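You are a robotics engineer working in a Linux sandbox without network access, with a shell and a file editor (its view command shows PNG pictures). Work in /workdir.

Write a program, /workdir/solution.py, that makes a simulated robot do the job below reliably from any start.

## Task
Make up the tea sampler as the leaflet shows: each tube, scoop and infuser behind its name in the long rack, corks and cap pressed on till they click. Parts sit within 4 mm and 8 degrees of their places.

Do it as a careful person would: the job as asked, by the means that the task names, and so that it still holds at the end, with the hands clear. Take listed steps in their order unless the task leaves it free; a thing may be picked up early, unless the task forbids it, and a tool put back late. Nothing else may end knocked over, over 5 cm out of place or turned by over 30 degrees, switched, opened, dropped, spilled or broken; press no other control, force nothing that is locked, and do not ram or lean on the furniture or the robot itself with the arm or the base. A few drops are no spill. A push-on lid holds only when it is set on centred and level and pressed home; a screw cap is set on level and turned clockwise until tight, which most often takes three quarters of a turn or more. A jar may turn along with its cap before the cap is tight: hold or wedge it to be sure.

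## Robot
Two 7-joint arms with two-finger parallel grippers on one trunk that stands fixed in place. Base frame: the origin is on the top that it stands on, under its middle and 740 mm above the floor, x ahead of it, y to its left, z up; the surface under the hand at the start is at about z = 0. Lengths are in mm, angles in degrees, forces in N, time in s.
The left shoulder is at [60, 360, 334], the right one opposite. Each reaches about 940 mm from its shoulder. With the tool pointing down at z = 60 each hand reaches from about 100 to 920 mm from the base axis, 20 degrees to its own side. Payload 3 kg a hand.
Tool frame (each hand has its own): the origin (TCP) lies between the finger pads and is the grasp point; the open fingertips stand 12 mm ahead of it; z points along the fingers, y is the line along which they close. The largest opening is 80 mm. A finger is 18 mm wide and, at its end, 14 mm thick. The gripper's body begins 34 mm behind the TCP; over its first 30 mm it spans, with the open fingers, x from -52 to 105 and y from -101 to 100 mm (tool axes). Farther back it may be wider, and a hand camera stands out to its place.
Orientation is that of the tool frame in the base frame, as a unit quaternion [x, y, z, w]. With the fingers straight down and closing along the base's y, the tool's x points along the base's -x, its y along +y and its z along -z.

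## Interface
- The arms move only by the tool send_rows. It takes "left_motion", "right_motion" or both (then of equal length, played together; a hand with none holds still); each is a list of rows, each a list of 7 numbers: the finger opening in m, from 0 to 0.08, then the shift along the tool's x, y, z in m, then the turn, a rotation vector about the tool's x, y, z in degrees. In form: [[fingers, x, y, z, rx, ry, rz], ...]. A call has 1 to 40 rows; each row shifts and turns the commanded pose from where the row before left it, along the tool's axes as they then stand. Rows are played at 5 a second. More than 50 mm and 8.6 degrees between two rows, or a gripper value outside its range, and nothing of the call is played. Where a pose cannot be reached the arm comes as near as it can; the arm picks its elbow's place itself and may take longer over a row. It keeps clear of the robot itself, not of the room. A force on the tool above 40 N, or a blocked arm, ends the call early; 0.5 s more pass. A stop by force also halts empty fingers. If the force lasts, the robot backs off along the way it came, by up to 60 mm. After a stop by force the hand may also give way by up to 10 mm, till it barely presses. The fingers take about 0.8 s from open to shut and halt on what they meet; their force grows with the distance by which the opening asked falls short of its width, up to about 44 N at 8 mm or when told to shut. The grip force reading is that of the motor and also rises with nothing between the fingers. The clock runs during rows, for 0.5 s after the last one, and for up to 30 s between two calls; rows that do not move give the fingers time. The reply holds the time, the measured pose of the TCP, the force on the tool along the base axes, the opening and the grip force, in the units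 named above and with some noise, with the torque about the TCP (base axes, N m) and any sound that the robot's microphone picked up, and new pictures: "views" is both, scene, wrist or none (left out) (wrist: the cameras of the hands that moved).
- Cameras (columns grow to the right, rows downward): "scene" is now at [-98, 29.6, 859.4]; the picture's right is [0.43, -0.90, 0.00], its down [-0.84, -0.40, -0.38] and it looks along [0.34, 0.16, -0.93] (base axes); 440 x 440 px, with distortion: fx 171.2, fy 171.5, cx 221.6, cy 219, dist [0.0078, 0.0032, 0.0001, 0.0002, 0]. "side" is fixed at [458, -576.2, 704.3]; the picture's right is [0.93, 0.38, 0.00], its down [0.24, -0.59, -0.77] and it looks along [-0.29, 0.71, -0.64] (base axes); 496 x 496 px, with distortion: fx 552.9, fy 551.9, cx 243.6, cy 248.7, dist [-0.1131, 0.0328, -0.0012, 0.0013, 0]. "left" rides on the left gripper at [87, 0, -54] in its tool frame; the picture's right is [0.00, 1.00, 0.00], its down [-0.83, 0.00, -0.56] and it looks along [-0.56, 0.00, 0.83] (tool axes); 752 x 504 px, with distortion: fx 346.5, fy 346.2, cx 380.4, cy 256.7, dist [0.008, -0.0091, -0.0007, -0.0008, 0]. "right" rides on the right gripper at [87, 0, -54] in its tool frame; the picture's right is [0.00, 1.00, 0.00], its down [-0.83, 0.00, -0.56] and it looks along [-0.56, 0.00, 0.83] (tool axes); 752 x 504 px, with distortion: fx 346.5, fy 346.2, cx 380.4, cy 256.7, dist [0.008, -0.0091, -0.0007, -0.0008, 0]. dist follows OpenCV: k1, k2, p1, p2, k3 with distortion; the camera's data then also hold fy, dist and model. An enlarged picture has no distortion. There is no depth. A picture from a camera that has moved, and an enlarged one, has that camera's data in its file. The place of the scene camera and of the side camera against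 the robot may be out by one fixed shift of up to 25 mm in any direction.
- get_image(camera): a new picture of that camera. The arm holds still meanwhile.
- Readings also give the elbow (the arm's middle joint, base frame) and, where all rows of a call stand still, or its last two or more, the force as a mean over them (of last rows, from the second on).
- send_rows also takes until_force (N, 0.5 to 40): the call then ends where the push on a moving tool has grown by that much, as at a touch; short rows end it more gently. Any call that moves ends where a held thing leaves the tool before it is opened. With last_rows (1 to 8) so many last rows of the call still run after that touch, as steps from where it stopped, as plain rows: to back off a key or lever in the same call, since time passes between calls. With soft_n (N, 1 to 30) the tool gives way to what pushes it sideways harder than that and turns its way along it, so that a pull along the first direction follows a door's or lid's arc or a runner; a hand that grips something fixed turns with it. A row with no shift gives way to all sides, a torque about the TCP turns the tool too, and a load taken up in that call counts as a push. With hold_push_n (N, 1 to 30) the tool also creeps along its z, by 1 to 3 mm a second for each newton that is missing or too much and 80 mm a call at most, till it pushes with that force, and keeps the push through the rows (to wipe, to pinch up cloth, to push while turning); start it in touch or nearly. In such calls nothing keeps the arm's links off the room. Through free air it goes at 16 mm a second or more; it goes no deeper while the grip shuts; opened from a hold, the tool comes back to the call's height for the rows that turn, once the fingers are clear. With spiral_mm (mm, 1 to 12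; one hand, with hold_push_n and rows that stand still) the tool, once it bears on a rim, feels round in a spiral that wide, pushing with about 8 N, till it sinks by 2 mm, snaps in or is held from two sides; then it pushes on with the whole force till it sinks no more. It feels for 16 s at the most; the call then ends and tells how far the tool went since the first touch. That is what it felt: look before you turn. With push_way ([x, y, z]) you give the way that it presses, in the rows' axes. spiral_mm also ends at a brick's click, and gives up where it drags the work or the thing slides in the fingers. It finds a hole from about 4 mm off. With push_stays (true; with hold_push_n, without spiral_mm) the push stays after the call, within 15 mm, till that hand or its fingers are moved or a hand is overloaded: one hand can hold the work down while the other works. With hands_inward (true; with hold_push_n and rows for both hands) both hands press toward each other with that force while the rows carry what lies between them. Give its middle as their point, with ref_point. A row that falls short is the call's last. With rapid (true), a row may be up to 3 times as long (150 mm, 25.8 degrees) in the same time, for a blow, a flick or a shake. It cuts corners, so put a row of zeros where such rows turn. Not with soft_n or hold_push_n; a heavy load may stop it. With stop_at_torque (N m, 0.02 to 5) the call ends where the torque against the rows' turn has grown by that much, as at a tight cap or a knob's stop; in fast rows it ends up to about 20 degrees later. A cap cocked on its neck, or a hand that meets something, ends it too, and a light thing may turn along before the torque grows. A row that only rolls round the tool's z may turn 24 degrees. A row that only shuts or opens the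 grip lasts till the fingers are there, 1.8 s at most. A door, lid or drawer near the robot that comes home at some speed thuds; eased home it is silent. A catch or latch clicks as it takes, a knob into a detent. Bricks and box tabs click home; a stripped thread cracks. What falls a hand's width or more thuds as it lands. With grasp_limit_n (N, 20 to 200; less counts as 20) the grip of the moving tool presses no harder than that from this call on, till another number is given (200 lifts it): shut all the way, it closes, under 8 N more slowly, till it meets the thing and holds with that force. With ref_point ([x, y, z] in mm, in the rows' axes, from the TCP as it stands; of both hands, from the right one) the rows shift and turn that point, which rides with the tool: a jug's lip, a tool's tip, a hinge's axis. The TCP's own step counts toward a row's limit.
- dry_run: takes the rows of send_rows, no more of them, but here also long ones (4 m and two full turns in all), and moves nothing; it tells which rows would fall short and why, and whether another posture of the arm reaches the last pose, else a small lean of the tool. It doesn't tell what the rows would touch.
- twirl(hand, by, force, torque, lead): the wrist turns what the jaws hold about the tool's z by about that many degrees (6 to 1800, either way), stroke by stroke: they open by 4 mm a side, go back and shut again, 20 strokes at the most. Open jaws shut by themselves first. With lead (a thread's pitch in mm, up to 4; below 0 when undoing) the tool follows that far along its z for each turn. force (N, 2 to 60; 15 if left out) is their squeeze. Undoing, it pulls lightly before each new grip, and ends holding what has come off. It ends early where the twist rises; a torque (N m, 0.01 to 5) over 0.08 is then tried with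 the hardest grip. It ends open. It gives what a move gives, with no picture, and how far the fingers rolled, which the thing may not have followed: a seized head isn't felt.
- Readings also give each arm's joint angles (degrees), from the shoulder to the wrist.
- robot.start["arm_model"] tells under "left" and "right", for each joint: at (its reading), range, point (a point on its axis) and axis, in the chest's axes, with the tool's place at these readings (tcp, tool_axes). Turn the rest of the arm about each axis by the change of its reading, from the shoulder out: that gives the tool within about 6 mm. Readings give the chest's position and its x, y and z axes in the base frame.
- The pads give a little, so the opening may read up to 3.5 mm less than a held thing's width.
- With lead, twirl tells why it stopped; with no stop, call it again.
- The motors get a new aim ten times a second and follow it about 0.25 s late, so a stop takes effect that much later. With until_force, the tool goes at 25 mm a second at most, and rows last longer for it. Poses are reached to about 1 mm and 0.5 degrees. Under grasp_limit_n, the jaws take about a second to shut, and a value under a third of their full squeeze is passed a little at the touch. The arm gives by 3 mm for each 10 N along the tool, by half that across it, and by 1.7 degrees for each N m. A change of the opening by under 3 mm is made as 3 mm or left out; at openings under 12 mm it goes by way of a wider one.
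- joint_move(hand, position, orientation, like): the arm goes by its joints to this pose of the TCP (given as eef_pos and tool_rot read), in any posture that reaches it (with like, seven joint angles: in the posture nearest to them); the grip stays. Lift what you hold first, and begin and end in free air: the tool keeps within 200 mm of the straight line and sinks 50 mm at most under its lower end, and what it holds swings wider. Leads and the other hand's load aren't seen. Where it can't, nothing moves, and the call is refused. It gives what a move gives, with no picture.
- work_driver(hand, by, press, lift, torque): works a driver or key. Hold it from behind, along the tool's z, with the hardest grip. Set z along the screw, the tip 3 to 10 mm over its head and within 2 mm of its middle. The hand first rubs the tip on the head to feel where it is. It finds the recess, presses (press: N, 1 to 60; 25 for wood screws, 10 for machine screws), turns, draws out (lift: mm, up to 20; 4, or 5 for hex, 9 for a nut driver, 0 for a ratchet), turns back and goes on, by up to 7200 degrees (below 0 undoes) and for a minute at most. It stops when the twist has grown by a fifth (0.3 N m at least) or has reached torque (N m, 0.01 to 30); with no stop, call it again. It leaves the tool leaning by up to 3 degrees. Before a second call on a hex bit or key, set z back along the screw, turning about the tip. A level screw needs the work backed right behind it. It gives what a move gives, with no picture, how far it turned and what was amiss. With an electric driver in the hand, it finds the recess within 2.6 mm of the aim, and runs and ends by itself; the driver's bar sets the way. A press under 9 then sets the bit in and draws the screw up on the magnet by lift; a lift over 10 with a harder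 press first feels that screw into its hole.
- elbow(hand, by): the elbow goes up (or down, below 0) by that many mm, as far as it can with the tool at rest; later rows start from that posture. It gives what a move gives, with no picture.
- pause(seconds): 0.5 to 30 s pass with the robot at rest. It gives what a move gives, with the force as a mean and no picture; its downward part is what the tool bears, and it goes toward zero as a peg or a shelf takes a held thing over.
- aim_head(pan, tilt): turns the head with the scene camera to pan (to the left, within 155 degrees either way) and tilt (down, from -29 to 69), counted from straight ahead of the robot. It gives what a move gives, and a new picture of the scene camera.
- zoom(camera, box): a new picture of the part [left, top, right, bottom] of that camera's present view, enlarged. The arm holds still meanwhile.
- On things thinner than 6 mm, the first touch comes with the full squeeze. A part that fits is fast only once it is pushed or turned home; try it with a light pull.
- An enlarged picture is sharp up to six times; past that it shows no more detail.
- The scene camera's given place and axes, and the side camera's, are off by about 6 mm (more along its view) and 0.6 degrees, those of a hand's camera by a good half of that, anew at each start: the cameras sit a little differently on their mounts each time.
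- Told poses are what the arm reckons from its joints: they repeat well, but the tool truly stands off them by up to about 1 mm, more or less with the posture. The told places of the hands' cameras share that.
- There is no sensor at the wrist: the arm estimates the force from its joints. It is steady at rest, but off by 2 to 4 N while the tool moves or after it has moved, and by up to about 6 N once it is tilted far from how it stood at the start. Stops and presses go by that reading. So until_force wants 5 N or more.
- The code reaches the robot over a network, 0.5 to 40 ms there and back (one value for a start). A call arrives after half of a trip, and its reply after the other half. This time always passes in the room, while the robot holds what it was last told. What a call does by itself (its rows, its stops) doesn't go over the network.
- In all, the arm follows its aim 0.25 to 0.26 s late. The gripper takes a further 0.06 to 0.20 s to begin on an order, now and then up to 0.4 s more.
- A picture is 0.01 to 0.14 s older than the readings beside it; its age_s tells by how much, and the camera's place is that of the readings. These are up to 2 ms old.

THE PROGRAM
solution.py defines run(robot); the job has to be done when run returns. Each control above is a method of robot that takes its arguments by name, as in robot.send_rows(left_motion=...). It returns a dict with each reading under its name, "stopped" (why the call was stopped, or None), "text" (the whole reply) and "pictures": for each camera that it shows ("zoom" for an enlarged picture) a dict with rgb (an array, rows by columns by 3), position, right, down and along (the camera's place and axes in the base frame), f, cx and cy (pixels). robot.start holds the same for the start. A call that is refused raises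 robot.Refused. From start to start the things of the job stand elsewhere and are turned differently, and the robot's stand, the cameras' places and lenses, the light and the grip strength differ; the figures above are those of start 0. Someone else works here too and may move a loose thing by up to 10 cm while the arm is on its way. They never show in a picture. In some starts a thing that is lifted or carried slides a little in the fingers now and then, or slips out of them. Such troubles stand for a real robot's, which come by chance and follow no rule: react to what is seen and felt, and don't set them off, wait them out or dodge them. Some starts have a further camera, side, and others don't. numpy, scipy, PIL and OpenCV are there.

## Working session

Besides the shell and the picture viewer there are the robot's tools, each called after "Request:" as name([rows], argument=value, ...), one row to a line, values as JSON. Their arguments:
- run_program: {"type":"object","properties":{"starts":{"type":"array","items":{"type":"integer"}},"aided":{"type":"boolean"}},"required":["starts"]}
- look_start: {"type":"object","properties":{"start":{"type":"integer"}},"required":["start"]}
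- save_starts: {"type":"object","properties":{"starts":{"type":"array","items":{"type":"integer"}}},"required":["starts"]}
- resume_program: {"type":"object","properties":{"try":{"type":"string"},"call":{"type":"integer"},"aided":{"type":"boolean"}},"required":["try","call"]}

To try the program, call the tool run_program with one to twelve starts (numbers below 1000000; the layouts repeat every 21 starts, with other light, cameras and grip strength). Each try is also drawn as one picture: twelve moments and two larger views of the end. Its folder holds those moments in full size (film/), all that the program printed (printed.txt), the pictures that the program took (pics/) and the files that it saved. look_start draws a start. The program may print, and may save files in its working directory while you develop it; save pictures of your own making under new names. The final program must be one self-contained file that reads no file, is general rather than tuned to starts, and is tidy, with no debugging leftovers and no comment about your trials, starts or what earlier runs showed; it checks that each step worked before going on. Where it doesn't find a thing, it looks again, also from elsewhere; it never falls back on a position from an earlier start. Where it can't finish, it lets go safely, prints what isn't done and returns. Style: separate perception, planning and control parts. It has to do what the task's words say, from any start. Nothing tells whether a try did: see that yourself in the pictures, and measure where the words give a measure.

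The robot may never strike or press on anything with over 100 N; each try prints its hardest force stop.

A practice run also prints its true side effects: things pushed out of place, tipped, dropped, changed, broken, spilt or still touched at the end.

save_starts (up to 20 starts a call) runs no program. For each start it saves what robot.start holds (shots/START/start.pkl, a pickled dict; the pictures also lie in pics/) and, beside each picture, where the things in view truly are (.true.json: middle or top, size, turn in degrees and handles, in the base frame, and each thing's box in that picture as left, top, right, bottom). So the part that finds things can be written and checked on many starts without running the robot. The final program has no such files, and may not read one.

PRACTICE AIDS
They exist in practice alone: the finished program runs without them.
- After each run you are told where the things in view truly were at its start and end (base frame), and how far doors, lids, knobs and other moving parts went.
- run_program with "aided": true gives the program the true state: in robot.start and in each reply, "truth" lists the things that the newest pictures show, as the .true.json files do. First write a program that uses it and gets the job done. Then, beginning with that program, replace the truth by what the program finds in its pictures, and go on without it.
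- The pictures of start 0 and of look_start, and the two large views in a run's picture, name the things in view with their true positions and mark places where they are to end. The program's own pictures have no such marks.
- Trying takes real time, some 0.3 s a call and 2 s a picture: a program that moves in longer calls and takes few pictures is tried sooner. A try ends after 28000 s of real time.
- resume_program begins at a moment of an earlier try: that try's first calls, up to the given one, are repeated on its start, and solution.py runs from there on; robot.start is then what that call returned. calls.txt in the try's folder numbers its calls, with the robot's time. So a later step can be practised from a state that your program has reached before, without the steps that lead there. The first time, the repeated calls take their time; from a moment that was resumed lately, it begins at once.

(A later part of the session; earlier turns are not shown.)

Request:
run_program(starts=[21,22,23,24,25,26,27,28,29,30,31,32], aided=true)

```text
start 21: the program ran to its end; ended at 69 s after 38 calls; force stops 0; side effects: none; picture: runs/013_start21/film.png
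truly, at the start (base frame, mm): sampler rack middle [203.0, 181.0, 21.0], turned -93.0 degrees; mint tube middle [233.0, -157.0, 56.0], turned -113.0 degrees; rose tube middle [176.0, 466.0, 56.0], turned -82.0 degrees; chamomile tube middle [302.0, -213.0, 56.0], turned -89.0 degrees; lavender tube middle [184.0, 581.0, 56.0], turned -108.0 degrees; marigold tube middle [234.0, -215.0, 56.0], turned -65.0 degrees; cornflower tube middle [252.0, 577.0, 56.0], turned -84.0 degrees; rosehip tube middle [180.0, 524.0, 56.0], turned -97.0 degrees; cinnamon tube middle [231.0, -99.0, 56.0], turned -104.0 degrees; tea scoop middle [248.0, 519.0, 60.0], turned -94.0 degrees; stick infuser middle [301.0, -156.0, 56.0], turned -88.0 degrees; cork stopper middle [16.0, 224.0, 14.0], turned 165.0 degrees; cork stopper middle [389.0, 484.0, 14.0], turned -12.0 degrees; cork stopper middle [356.0, 62.0, 14.0], turned 12.0 degrees; cork stopper middle [96.0, 231.0, 14.0], turned 128.0 degrees; cork stopper middle [75.0, 62.0, 14.0], turned -3.0 degrees
truly, at the end (base frame, mm): sampler rack middle [203.0, 181.0, 21.0], turned -93.0 degrees; mint tube middle [233.0, -157.0, 56.0], turned -113.0 degrees; rose tube middle [176.0, 466.0, 56.0], turned -82.0 degrees; chamomile tube middle [302.0, -213.0, 56.0], turned -89.0 degrees; lavender tube middle [184.0, 581.0, 56.0], turned -108.0 degrees; marigold tube middle [234.0, -215.0, 56.0], turned -65.0 degrees; cornflower tube middle [252.0, 577.0, 56.0], turned -84.0 degrees; rosehip tube middle [180.0, 524.0, 56.0], turned -97.0 degrees; cinnamon tube middle [231.0, -99.0, 56.0], turned -104.0 degrees; tea scoop middle [248.0, 519.0, 60.0], turned -94.0 degrees; stick infuser middle [301.0, -156.0, 56.0], turned -88.0 degrees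; cork stopper middle [16.0, 224.0, 14.0], turned 165.0 degrees; cork stopper middle [389.0, 484.0, 14.0], turned -12.0 degrees; cork stopper middle [356.0, 62.0, 14.0], turned 12.0 degrees; cork stopper middle [96.0, 231.0, 14.0], turned 128.0 degrees; cork stopper middle [75.0, 62.0, 14.0], turned -3.0 degrees
[202.25306307 181.05177027 -92.92010567]
real 90 cpu 1

start 22: the program ran to its end; ended at 72 s after 38 calls; force stops 0; side effects: none; picture: runs/013_start22/film.png
truly, at the start (base frame, mm): sampler rack middle [266.0, 0.0, 21.0], turned -90.0 degrees; mint tube middle [314.0, -340.0, 56.0], turned -103.0 degrees; rose tube middle [309.0, 265.0, 56.0], turned -89.0 degrees; chamomile tube middle [392.0, -382.0, 56.0], turned -79.0 degrees; lavender tube middle [330.0, 379.0, 56.0], turned -115.0 degrees; marigold tube middle [326.0, -397.0, 56.0], turned -55.0 degrees; cornflower tube middle [397.0, 367.0, 56.0], turned -91.0 degrees; rosehip tube middle [320.0, 322.0, 56.0], turned -104.0 degrees; cinnamon tube middle [302.0, -283.0, 56.0], turned -94.0 degrees; tea scoop middle [387.0, 310.0, 60.0], turned -101.0 degrees; stick infuser middle [380.0, -326.0, 56.0], turned -78.0 degrees; cork stopper middle [227.0, 302.0, 14.0], turned -173.0 degrees; cork stopper middle [467.0, 384.0, 14.0], turned 87.0 degrees; cork stopper middle [394.0, 151.0, 14.0], turned -130.0 degrees; cork stopper middle [80.0, 136.0, 14.0], turned 129.0 degrees; cork stopper middle [146.0, 147.0, 14.0], turned 110.0 degrees
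truly, at the end (base frame, mm): sampler rack middle [266.0, 0.0, 21.0], turned -90.0 degrees; mint tube middle [314.0, -340.0, 56.0], turned -103.0 degrees; rose tube middle [309.0, 265.0, 56.0], turned -89.0 degrees; chamomile tube middle [392.0, -382.0, 56.0], turned -79.0 degrees; lavender tube middle [330.0, 379.0, 56.0], turned -115.0 degrees; marigold tube middle [326.0, -397.0, 56.0], turned -55.0 degrees; cornflower tube middle [397.0, 367.0, 56.0], turned -91.0 degrees; rosehip tube middle [320.0, 322.0, 56.0], turned -104.0 degrees; cinnamon tube middle [302.0, -283.0, 56.0], turned -94.0 degrees; tea scoop middle [387.0, 310.0, 60.0], turned -101.0 degrees; stick infuser middle [380.0, -326.0, 56.0], turned -78.0 degrees; cork stopper middle [227.0, 302.0, 14.0], turned -173.0 degrees; cork stopper middle [467.0, 384.0, 14.0], turned 87.0 degrees; cork stopper middle [394.0, 151.0, 14.0], turned -130.0 degrees; cork stopper middle [80.0, 136.0, 14.0], turned 129.0 degrees; cork stopper middle [146.0, 147.0, 14.0], turned 110.0 degrees
[263.32365179  -1.70793577 -90.44383825]
real 89 cpu 1

start 23: the program ran to its end; ended at 70 s after 39 calls; force stops 0; side effects: none; picture: runs/013_start23/film.png
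truly, at the start (base frame, mm): sampler rack middle [308.0, 224.0, 21.0], turned -87.0 degrees; mint tube middle [273.0, -127.0, 56.0], turned -123.0 degrees; rose tube middle [334.0, 486.0, 56.0], turned -82.0 degrees; chamomile tube middle [333.0, -193.0, 56.0], turned -99.0 degrees; lavender tube middle [343.0, 602.0, 56.0], turned -108.0 degrees; marigold tube middle [265.0, -184.0, 56.0], turned -75.0 degrees; cornflower tube middle [410.0, 597.0, 56.0], turned -84.0 degrees; rosehip tube middle [338.0, 544.0, 56.0], turned -97.0 degrees; cinnamon tube middle [281.0, -69.0, 56.0], turned -114.0 degrees; tea scoop middle [406.0, 539.0, 60.0], turned -94.0 degrees; stick infuser middle [340.0, -136.0, 56.0], turned -98.0 degrees; cork stopper middle [173.0, 193.0, 14.0], turned 37.0 degrees; cork stopper middle [399.0, 270.0, 14.0], turned 31.0 degrees; cork stopper middle [418.0, 187.0, 14.0], turned 15.0 degrees; cork stopper middle [177.0, 88.0, 14.0], turned -143.0 degrees; cork stopper middle [464.0, -29.0, 14.0], turned -84.0 degrees
truly, at the end (base frame, mm): sampler rack middle [308.0, 224.0, 21.0], turned -87.0 degrees; mint tube middle [273.0, -127.0, 56.0], turned -123.0 degrees; rose tube middle [334.0, 486.0, 56.0], turned -82.0 degrees; chamomile tube middle [333.0, -193.0, 56.0], turned -99.0 degrees; lavender tube middle [343.0, 602.0, 56.0], turned -108.0 degrees; marigold tube middle [265.0, -184.0, 56.0], turned -75.0 degrees; cornflower tube middle [410.0, 597.0, 56.0], turned -84.0 degrees; rosehip tube middle [338.0, 544.0, 56.0], turned -97.0 degrees; cinnamon tube middle [281.0, -69.0, 56.0], turned -114.0 degrees; tea scoop middle [406.0, 539.0, 60.0], turned -94.0 degrees; stick infuser middle [340.0, -136.0, 56.0], turned -98.0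 degrees; cork stopper middle [173.0, 193.0, 14.0], turned 37.0 degrees; cork stopper middle [399.0, 270.0, 14.0], turned 31.0 degrees; cork stopper middle [418.0, 187.0, 14.0], turned 15.0 degrees; cork stopper middle [177.0, 88.0, 14.0], turned -143.0 degrees; cork stopper middle [464.0, -29.0, 14.0], turned -84.0 degrees
[306.00834923 221.00172683 -87.46178078]
real 80 cpu 1

start 24: the program ran to its end; ended at 74 s after 39 calls; force stops 0; side effects: none; picture: runs/013_start24/film.png
truly, at the start (base frame, mm): sampler rack middle [260.0, 320.0, 21.0], turned -90.0 degrees; mint tube middle [280.0, -14.0, 56.0], turned -115.0 degrees; rose tube middle [164.0, 587.0, 56.0], turned -68.0 degrees; chamomile tube middle [348.0, -72.0, 56.0], turned -91.0 degrees; lavender tube middle [143.0, 701.0, 56.0], turned -94.0 degrees; marigold tube middle [280.0, -72.0, 56.0], turned -67.0 degrees; cornflower tube middle [210.0, 713.0, 56.0], turned -70.0 degrees; rosehip tube middle [154.0, 644.0, 56.0], turned -83.0 degrees; cinnamon tube middle [280.0, 44.0, 56.0], turned -106.0 degrees; tea scoop middle [221.0, 656.0, 60.0], turned -80.0 degrees; stick infuser middle [348.0, -14.0, 56.0], turned -90.0 degrees; cork stopper middle [529.0, 556.0, 14.0], turned 165.0 degrees; cork stopper middle [380.0, 111.0, 14.0], turned 141.0 degrees; cork stopper middle [421.0, 190.0, 14.0], turned 129.0 degrees; cork stopper middle [417.0, 521.0, 14.0], turned 150.0 degrees; cork stopper middle [88.0, 79.0, 14.0], turned 91.0 degrees
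truly, at the end (base frame, mm): sampler rack middle [260.0, 320.0, 21.0], turned -90.0 degrees; mint tube middle [280.0, -14.0, 56.0], turned -115.0 degrees; rose tube middle [164.0, 587.0, 56.0], turned -68.0 degrees; chamomile tube middle [348.0, -72.0, 56.0], turned -91.0 degrees; lavender tube middle [143.0, 701.0, 56.0], turned -94.0 degrees; marigold tube middle [280.0, -72.0, 56.0], turned -67.0 degrees; cornflower tube middle [210.0, 713.0, 56.0], turned -70.0 degrees; rosehip tube middle [154.0, 644.0, 56.0], turned -83.0 degrees; cinnamon tube middle [280.0, 44.0, 56.0], turned -106.0 degrees; tea scoop middle [221.0, 656.0, 60.0], turned -80.0 degrees; stick infuser middle [348.0, -14.0, 56.0], turned -90.0 degrees; cork stopper middle [529.0, 556.0, 14.0], turned 165.0 degrees; cork stopper middle [380.0, 111.0, 14.0], turned 141.0 degrees; cork stopper middle [421.0, 190.0, 14.0], turned 129.0 degrees; cork stopper middle [417.0, 521.0, 14.0], turned 150.0 degrees; cork stopper middle [88.0, 79.0, 14.0], turned 91.0 degrees
[255.33706332 320.22884277 -89.95028558]
real 83 cpu 1

start 25: the program ran to its end; ended at 70 s after 38 calls; force stops 0; side effects: none; picture: runs/013_start25/film.png
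truly, at the start (base frame, mm): sampler rack middle [277.0, 242.0, 21.0], turned -86.0 degrees; mint tube middle [267.0, -60.0, 56.0], turned -112.0 degrees; rose tube middle [294.0, 512.0, 56.0], turned -55.0 degrees; chamomile tube middle [338.0, -114.0, 56.0], turned -88.0 degrees; lavender tube middle [248.0, 618.0, 56.0], turned -81.0 degrees; marigold tube middle [270.0, -118.0, 56.0], turned -64.0 degrees; cornflower tube middle [311.0, 645.0, 56.0], turned -57.0 degrees; rosehip tube middle [271.0, 565.0, 56.0], turned -70.0 degrees; cinnamon tube middle [264.0, -2.0, 56.0], turned -103.0 degrees; tea scoop middle [334.0, 592.0, 60.0], turned -67.0 degrees; stick infuser middle [335.0, -56.0, 56.0], turned -87.0 degrees; cork stopper middle [169.0, 93.0, 14.0], turned 120.0 degrees; cork stopper middle [404.0, 277.0, 14.0], turned -22.0 degrees; cork stopper middle [88.0, 223.0, 14.0], turned 176.0 degrees; cork stopper middle [402.0, 17.0, 14.0], turned -39.0 degrees; cork stopper middle [375.0, 159.0, 14.0], turned 149.0 degrees
truly, at the end (base frame, mm): sampler rack middle [277.0, 242.0, 21.0], turned -86.0 degrees; mint tube middle [267.0, -60.0, 56.0], turned -112.0 degrees; rose tube middle [294.0, 512.0, 56.0], turned -55.0 degrees; chamomile tube middle [338.0, -114.0, 56.0], turned -88.0 degrees; lavender tube middle [248.0, 618.0, 56.0], turned -81.0 degrees; marigold tube middle [270.0, -118.0, 56.0], turned -64.0 degrees; cornflower tube middle [311.0, 645.0, 56.0], turned -57.0 degrees; rosehip tube middle [271.0, 565.0, 56.0], turned -70.0 degrees; cinnamon tube middle [264.0, -2.0, 56.0], turned -103.0 degrees; tea scoop middle [334.0, 592.0, 60.0], turned -67.0 degrees; stick infuser middle [335.0, -56.0, 56.0], turned -87.0 degrees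; cork stopper middle [169.0, 93.0, 14.0], turned 120.0 degrees; cork stopper middle [404.0, 277.0, 14.0], turned -22.0 degrees; cork stopper middle [88.0, 223.0, 14.0], turned 176.0 degrees; cork stopper middle [402.0, 17.0, 14.0], turned -39.0 degrees; cork stopper middle [375.0, 159.0, 14.0], turned 149.0 degrees
[280.05549745 241.71883196 -84.94054215]
real 88 cpu 1

start 26: the program ran to its end; ended at 73 s after 37 calls; force stops 0; side effects: none; picture: runs/013_start26/film.png
truly, at the start (base frame, mm): sampler rack middle [247.0, 76.0, 21.0], turned -87.0 degrees; mint tube middle [337.0, -226.0, 56.0], turned -111.0 degrees; rose tube middle [267.0, 363.0, 56.0], turned -89.0 degrees; chamomile tube middle [409.0, -279.0, 56.0], turned -87.0 degrees; lavender tube middle [289.0, 477.0, 56.0], turned -115.0 degrees; marigold tube middle [341.0, -284.0, 56.0], turned -63.0 degrees; cornflower tube middle [356.0, 464.0, 56.0], turned -91.0 degrees; rosehip tube middle [278.0, 420.0, 56.0], turned -104.0 degrees; cinnamon tube middle [333.0, -168.0, 56.0], turned -102.0 degrees; tea scoop middle [345.0, 407.0, 60.0], turned -101.0 degrees; stick infuser middle [405.0, -221.0, 56.0], turned -86.0 degrees; cork stopper middle [422.0, 311.0, 14.0], turned -169.0 degrees; cork stopper middle [353.0, 160.0, 14.0], turned -166.0 degrees; cork stopper middle [348.0, 51.0, 14.0], turned 9.0 degrees; cork stopper middle [91.0, 72.0, 14.0], turned -40.0 degrees; cork stopper middle [425.0, 186.0, 14.0], turned 115.0 degrees
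truly, at the end (base frame, mm): sampler rack middle [247.0, 76.0, 21.0], turned -87.0 degrees; mint tube middle [337.0, -226.0, 56.0], turned -111.0 degrees; rose tube middle [267.0, 363.0, 56.0], turned -89.0 degrees; chamomile tube middle [409.0, -279.0, 56.0], turned -87.0 degrees; lavender tube middle [289.0, 477.0, 56.0], turned -115.0 degrees; marigold tube middle [341.0, -284.0, 56.0], turned -63.0 degrees; cornflower tube middle [356.0, 464.0, 56.0], turned -91.0 degrees; rosehip tube middle [278.0, 420.0, 56.0], turned -104.0 degrees; cinnamon tube middle [333.0, -168.0, 56.0], turned -102.0 degrees; tea scoop middle [345.0, 407.0, 60.0], turned -101.0 degrees; stick infuser middle [405.0, -221.0, 56.0], turned -86.0 degrees; cork stopper middle [422.0, 311.0, 14.0], turned -169.0 degrees; cork stopper middle [353.0, 160.0, 14.0], turned -166.0 degrees; cork stopper middle [348.0, 51.0, 14.0], turned 9.0 degrees; cork stopper middle [91.0, 72.0, 14.0], turned -40.0 degrees; cork stopper middle [425.0, 186.0, 14.0], turned 115.0 degrees
[240.7168087   78.18948566 -86.74088326]
real 89 cpu 1

start 27: the program ran to its end; ended at 74 s after 38 calls; force stops 0; side effects: none; picture: runs/013_start27/film.png
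truly, at the start (base frame, mm): sampler rack middle [266.0, 19.0, 21.0], turned -88.0 degrees; mint tube middle [272.0, -291.0, 56.0], turned -118.0 degrees; rose tube middle [341.0, 274.0, 56.0], turned -69.0 degrees; chamomile tube middle [337.0, -352.0, 56.0], turned -94.0 degrees; lavender tube middle [323.0, 389.0, 56.0], turned -95.0 degrees; marigold tube middle [269.0, -349.0, 56.0], turned -70.0 degrees; cornflower tube middle [390.0, 399.0, 56.0], turned -71.0 degrees; rosehip tube middle [332.0, 331.0, 56.0], turned -84.0 degrees; cinnamon tube middle [275.0, -233.0, 56.0], turned -109.0 degrees; tea scoop middle [399.0, 342.0, 60.0], turned -81.0 degrees; stick infuser middle [340.0, -294.0, 56.0], turned -93.0 degrees; cork stopper middle [357.0, 97.0, 14.0], turned 129.0 degrees; cork stopper middle [150.0, -29.0, 14.0], turned -69.0 degrees; cork stopper middle [141.0, 256.0, 14.0], turned -40.0 degrees; cork stopper middle [138.0, 92.0, 14.0], turned -117.0 degrees; cork stopper middle [386.0, -65.0, 14.0], turned -17.0 degrees
truly, at the end (base frame, mm): sampler rack middle [266.0, 19.0, 21.0], turned -88.0 degrees; mint tube middle [272.0, -291.0, 56.0], turned -118.0 degrees; rose tube middle [341.0, 274.0, 56.0], turned -69.0 degrees; chamomile tube middle [337.0, -352.0, 56.0], turned -94.0 degrees; lavender tube middle [323.0, 389.0, 56.0], turned -95.0 degrees; marigold tube middle [269.0, -349.0, 56.0], turned -70.0 degrees; cornflower tube middle [390.0, 399.0, 56.0], turned -71.0 degrees; rosehip tube middle [332.0, 331.0, 56.0], turned -84.0 degrees; cinnamon tube middle [275.0, -233.0, 56.0], turned -109.0 degrees; tea scoop middle [399.0, 342.0, 60.0], turned -81.0 degrees; stick infuser middle [340.0, -294.0, 56.0], turned -93.0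 degrees; cork stopper middle [357.0, 97.0, 14.0], turned 129.0 degrees; cork stopper middle [150.0, -29.0, 14.0], turned -69.0 degrees; cork stopper middle [141.0, 256.0, 14.0], turned -40.0 degrees; cork stopper middle [138.0, 92.0, 14.0], turned -117.0 degrees; cork stopper middle [386.0, -65.0, 14.0], turned -17.0 degrees
[261.54542248  15.85346812 -88.0492393 ]
real 91 cpu 1

start 28: the program ran to its end; ended at 75 s after 40 calls; force stops 0; side effects: none; picture: runs/013_start28/film.png
truly, at the start (base frame, mm): sampler rack middle [228.0, -20.0, 21.0], turned -83.0 degrees; mint tube middle [263.0, -346.0, 56.0], turned -124.0 degrees; rose tube middle [246.0, 235.0, 56.0], turned -90.0 degrees; chamomile tube middle [321.0, -413.0, 56.0], turned -100.0 degrees; lavender tube middle [271.0, 349.0, 56.0], turned -116.0 degrees; marigold tube middle [254.0, -403.0, 56.0], turned -76.0 degrees; cornflower tube middle [337.0, 334.0, 56.0], turned -92.0 degrees; rosehip tube middle [259.0, 292.0, 56.0], turned -105.0 degrees; cinnamon tube middle [272.0, -289.0, 56.0], turned -115.0 degrees; tea scoop middle [325.0, 278.0, 60.0], turned -102.0 degrees; stick infuser middle [330.0, -356.0, 56.0], turned -99.0 degrees; cork stopper middle [331.0, -35.0, 14.0], turned 81.0 degrees; cork stopper middle [455.0, -86.0, 14.0], turned 157.0 degrees; cork stopper middle [352.0, 147.0, 14.0], turned 90.0 degrees; cork stopper middle [419.0, -261.0, 14.0], turned 91.0 degrees; cork stopper middle [85.0, -125.0, 14.0], turned -17.0 degrees
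truly, at the end (base frame, mm): sampler rack middle [228.0, -20.0, 21.0], turned -83.0 degrees; mint tube middle [263.0, -346.0, 56.0], turned -124.0 degrees; rose tube middle [246.0, 235.0, 56.0], turned -90.0 degrees; chamomile tube middle [321.0, -413.0, 56.0], turned -100.0 degrees; lavender tube middle [271.0, 349.0, 56.0], turned -116.0 degrees; marigold tube middle [254.0, -403.0, 56.0], turned -76.0 degrees; cornflower tube middle [337.0, 334.0, 56.0], turned -92.0 degrees; rosehip tube middle [259.0, 292.0, 56.0], turned -105.0 degrees; cinnamon tube middle [272.0, -289.0, 56.0], turned -115.0 degrees; tea scoop middle [325.0, 278.0, 60.0], turned -102.0 degrees; stick infuser middle [330.0, -356.0, 56.0], turned -99.0 degrees; cork stopper middle [331.0, -35.0, 14.0], turned 81.0 degrees; cork stopper middle [455.0, -86.0, 14.0], turned 157.0 degrees; cork stopper middle [352.0, 147.0, 14.0], turned 90.0 degrees; cork stopper middle [419.0, -261.0, 14.0], turned 91.0 degrees; cork stopper middle [85.0, -125.0, 14.0], turned -17.0 degrees
[229.1706611  -17.4072741  -82.85970996]
real 88 cpu 2

start 29: the program ran to its end; ended at 73 s after 40 calls; force stops 0; side effects: none; picture: runs/013_start29/film.png
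truly, at the start (base frame, mm): sampler rack middle [259.0, 20.0, 21.0], turned 88.0 degrees; mint tube middle [256.0, -312.0, 56.0], turned -116.0 degrees; rose tube middle [264.0, 320.0, 56.0], turned -77.0 degrees; chamomile tube middle [323.0, -372.0, 56.0], turned -92.0 degrees; lavender tube middle [262.0, 436.0, 56.0], turned -103.0 degrees; marigold tube middle [255.0, -370.0, 56.0], turned -68.0 degrees; cornflower tube middle [330.0, 438.0, 56.0], turned -79.0 degrees; rosehip tube middle [263.0, 378.0, 56.0], turned -92.0 degrees; cinnamon tube middle [257.0, -254.0, 56.0], turned -107.0 degrees; tea scoop middle [331.0, 380.0, 60.0], turned -89.0 degrees; stick infuser middle [324.0, -314.0, 56.0], turned -91.0 degrees; cork stopper middle [404.0, 152.0, 14.0], turned 34.0 degrees; cork stopper middle [208.0, 256.0, 14.0], turned -107.0 degrees; cork stopper middle [133.0, -106.0, 14.0], turned -91.0 degrees; cork stopper middle [369.0, 61.0, 14.0], turned 162.0 degrees; cork stopper middle [162.0, 55.0, 14.0], turned 18.0 degrees
truly, at the end (base frame, mm): sampler rack middle [259.0, 20.0, 21.0], turned 88.0 degrees; mint tube middle [256.0, -312.0, 56.0], turned -116.0 degrees; rose tube middle [264.0, 320.0, 56.0], turned -77.0 degrees; chamomile tube middle [323.0, -372.0, 56.0], turned -92.0 degrees; lavender tube middle [262.0, 436.0, 56.0], turned -103.0 degrees; marigold tube middle [255.0, -370.0, 56.0], turned -68.0 degrees; cornflower tube middle [330.0, 438.0, 56.0], turned -79.0 degrees; rosehip tube middle [263.0, 378.0, 56.0], turned -92.0 degrees; cinnamon tube middle [257.0, -254.0, 56.0], turned -107.0 degrees; tea scoop middle [331.0, 380.0, 60.0], turned -89.0 degrees; stick infuser middle [324.0, -314.0, 56.0], turned -91.0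 degrees; cork stopper middle [404.0, 152.0, 14.0], turned 34.0 degrees; cork stopper middle [208.0, 256.0, 14.0], turned -107.0 degrees; cork stopper middle [133.0, -106.0, 14.0], turned -91.0 degrees; cork stopper middle [369.0, 61.0, 14.0], turned 162.0 degrees; cork stopper middle [162.0, 55.0, 14.0], turned 18.0 degrees
[257.60700276  14.37109775  87.98896734]
real 93 cpu 1

start 30: the program ran to its end; ended at 70 s after 38 calls; force stops 0; side effects: none; picture: runs/013_start30/film.png
truly, at the start (base frame, mm): sampler rack middle [269.0, 232.0, 21.0], turned -88.0 degrees; mint tube middle [264.0, -98.0, 56.0], turned -111.0 degrees; rose tube middle [153.0, 516.0, 56.0], turned -77.0 degrees; chamomile tube middle [336.0, -150.0, 56.0], turned -87.0 degrees; lavender tube middle [150.0, 632.0, 56.0], turned -103.0 degrees; marigold tube middle [268.0, -155.0, 56.0], turned -63.0 degrees; cornflower tube middle [218.0, 634.0, 56.0], turned -79.0 degrees; rosehip tube middle [152.0, 574.0, 56.0], turned -92.0 degrees; cinnamon tube middle [260.0, -40.0, 56.0], turned -102.0 degrees; tea scoop middle [220.0, 576.0, 60.0], turned -89.0 degrees; stick infuser middle [332.0, -93.0, 56.0], turned -86.0 degrees; cork stopper middle [422.0, 240.0, 14.0], turned 86.0 degrees; cork stopper middle [416.0, 436.0, 14.0], turned -143.0 degrees; cork stopper middle [149.0, 228.0, 14.0], turned -90.0 degrees; cork stopper middle [147.0, 164.0, 14.0], turned -31.0 degrees; cork stopper middle [45.0, 78.0, 14.0], turned 134.0 degrees
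truly, at the end (base frame, mm): sampler rack middle [269.0, 232.0, 21.0], turned -88.0 degrees; mint tube middle [264.0, -98.0, 56.0], turned -111.0 degrees; rose tube middle [153.0, 516.0, 56.0], turned -77.0 degrees; chamomile tube middle [336.0, -150.0, 56.0], turned -87.0 degrees; lavender tube middle [150.0, 632.0, 56.0], turned -103.0 degrees; marigold tube middle [268.0, -155.0, 56.0], turned -63.0 degrees; cornflower tube middle [218.0, 634.0, 56.0], turned -79.0 degrees; rosehip tube middle [152.0, 574.0, 56.0], turned -92.0 degrees; cinnamon tube middle [260.0, -40.0, 56.0], turned -102.0 degrees; tea scoop middle [220.0, 576.0, 60.0], turned -89.0 degrees; stick infuser middle [332.0, -93.0, 56.0], turned -86.0 degrees; cork stopper middle [422.0, 240.0, 14.0], turned 86.0 degrees; cork stopper middle [416.0, 436.0, 14.0], turned -143.0 degrees; cork stopper middle [149.0, 228.0, 14.0], turned -90.0 degrees; cork stopper middle [147.0, 164.0, 14.0], turned -31.0 degrees; cork stopper middle [45.0, 78.0, 14.0], turned 134.0 degrees
[267.54883073 225.57788648 -87.51150724]
real 85 cpu 1

start 31: the program ran to its end; ended at 78 s after 39 calls; force stops 0; side effects: none; picture: runs/013_start31/film.png
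truly, at the start (base frame, mm): sampler rack middle [288.0, -20.0, 21.0], turned -80.0 degrees; mint tube middle [314.0, -372.0, 56.0], turned -117.0 degrees; rose tube middle [252.0, 241.0, 56.0], turned -77.0 degrees; chamomile tube middle [379.0, -433.0, 56.0], turned -93.0 degrees; lavender tube middle [249.0, 357.0, 56.0], turned -103.0 degrees; marigold tube middle [311.0, -430.0, 56.0], turned -69.0 degrees; cornflower tube middle [317.0, 359.0, 56.0], turned -79.0 degrees; rosehip tube middle [251.0, 299.0, 56.0], turned -92.0 degrees; cinnamon tube middle [316.0, -314.0, 56.0], turned -108.0 degrees; tea scoop middle [319.0, 301.0, 60.0], turned -89.0 degrees; stick infuser middle [382.0, -375.0, 56.0], turned -92.0 degrees; cork stopper middle [144.0, 236.0, 14.0], turned 83.0 degrees; cork stopper middle [126.0, 181.0, 14.0], turned 156.0 degrees; cork stopper middle [99.0, -54.0, 14.0], turned -99.0 degrees; cork stopper middle [489.0, -274.0, 14.0], turned 23.0 degrees; cork stopper middle [107.0, -122.0, 14.0], turned -12.0 degrees
truly, at the end (base frame, mm): sampler rack middle [288.0, -20.0, 21.0], turned -80.0 degrees; mint tube middle [314.0, -372.0, 56.0], turned -117.0 degrees; rose tube middle [252.0, 241.0, 56.0], turned -77.0 degrees; chamomile tube middle [379.0, -433.0, 56.0], turned -93.0 degrees; lavender tube middle [249.0, 357.0, 56.0], turned -103.0 degrees; marigold tube middle [311.0, -430.0, 56.0], turned -69.0 degrees; cornflower tube middle [317.0, 359.0, 56.0], turned -79.0 degrees; rosehip tube middle [251.0, 299.0, 56.0], turned -92.0 degrees; cinnamon tube middle [316.0, -314.0, 56.0], turned -108.0 degrees; tea scoop middle [319.0, 301.0, 60.0], turned -89.0 degrees; stick infuser middle [382.0, -375.0, 56.0], turned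 -92.0 degrees; cork stopper middle [144.0, 236.0, 14.0], turned 83.0 degrees; cork stopper middle [126.0, 181.0, 14.0], turned 156.0 degrees; cork stopper middle [99.0, -54.0, 14.0], turned -99.0 degrees; cork stopper middle [489.0, -274.0, 14.0], turned 23.0 degrees; cork stopper middle [107.0, -122.0, 14.0], turned -12.0 degrees
[287.47621072 -13.4056064  -79.47139201]
real 98 cpu 1

start 32: the program ran to its end; ended at 70 s after 38 calls; force stops 0; side effects: none; picture: runs/013_start32/film.png
truly, at the start (base frame, mm): sampler rack middle [246.0, 319.0, 21.0], turned -93.0 degrees; mint tube middle [294.0, 7.0, 56.0], turned -116.0 degrees; rose tube middle [241.0, 610.0, 56.0], turned -80.0 degrees; chamomile tube middle [361.0, -52.0, 56.0], turned -92.0 degrees; lavender tube middle [245.0, 726.0, 56.0], turned -106.0 degrees; marigold tube middle [293.0, -51.0, 56.0], turned -68.0 degrees; cornflower tube middle [313.0, 724.0, 56.0], turned -82.0 degrees; rosehip tube middle [243.0, 668.0, 56.0], turned -95.0 degrees; cinnamon tube middle [295.0, 65.0, 56.0], turned -107.0 degrees; tea scoop middle [311.0, 666.0, 60.0], turned -92.0 degrees; stick infuser middle [362.0, 6.0, 56.0], turned -91.0 degrees; cork stopper middle [356.0, 532.0, 14.0], turned 32.0 degrees; cork stopper middle [361.0, 300.0, 14.0], turned -22.0 degrees; cork stopper middle [433.0, 401.0, 14.0], turned 69.0 degrees; cork stopper middle [492.0, 10.0, 14.0], turned 178.0 degrees; cork stopper middle [444.0, 491.0, 14.0], turned -50.0 degrees
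truly, at the end (base frame, mm): sampler rack middle [246.0, 319.0, 21.0], turned -93.0 degrees; mint tube middle [294.0, 7.0, 56.0], turned -116.0 degrees; rose tube middle [241.0, 610.0, 56.0], turned -80.0 degrees; chamomile tube middle [361.0, -52.0, 56.0], turned -92.0 degrees; lavender tube middle [245.0, 726.0, 56.0], turned -106.0 degrees; marigold tube middle [293.0, -51.0, 56.0], turned -68.0 degrees; cornflower tube middle [313.0, 724.0, 56.0], turned -82.0 degrees; rosehip tube middle [243.0, 668.0, 56.0], turned -95.0 degrees; cinnamon tube middle [295.0, 65.0, 56.0], turned -107.0 degrees; tea scoop middle [311.0, 666.0, 60.0], turned -92.0 degrees; stick infuser middle [362.0, 6.0, 56.0], turned -91.0 degrees; cork stopper middle [356.0, 532.0, 14.0], turned 32.0 degrees; cork stopper middle [361.0, 300.0, 14.0], turned -22.0 degrees; cork stopper middle [433.0, 401.0, 14.0], turned 69.0 degrees; cork stopper middle [492.0, 10.0, 14.0], turned 178.0 degrees; cork stopper middle [444.0, 491.0, 14.0], turned -50.0 degrees
[245.24575561 321.53079961 -92.86865791]
real 88 cpu 1
```

```bash
cd /workdir && wc -l dev/src/*.py dev/t1.py dev/log.py dev/data.py && ls runs | tail -30
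```

```text
   78 dev/src/00_head.py
  157 dev/src/10_view.py
  103 dev/src/15_shapes.py
  115 dev/src/20_find.py
  162 dev/src/30_arm.py
  132 dev/src/35_route.py
   77 dev/src/40_reach.py
   74 dev/src/50_rig.py
   24 dev/t1.py
   29 dev/log.py
   35 dev/data.py
  986 total
004_start2
005_start0
005_start1
005_start2
006_start0
006_start1
006_start11
006_start19
006_start3
006_start4
006_start7
006_start8
007_start1
008_start1
009_start1
010_start1
011_start1
012_start1
013_start21
013_start22
013_start23
013_start24
013_start25
013_start26
013_start27
013_start28
013_start29
013_start30
013_start31
013_start32
```

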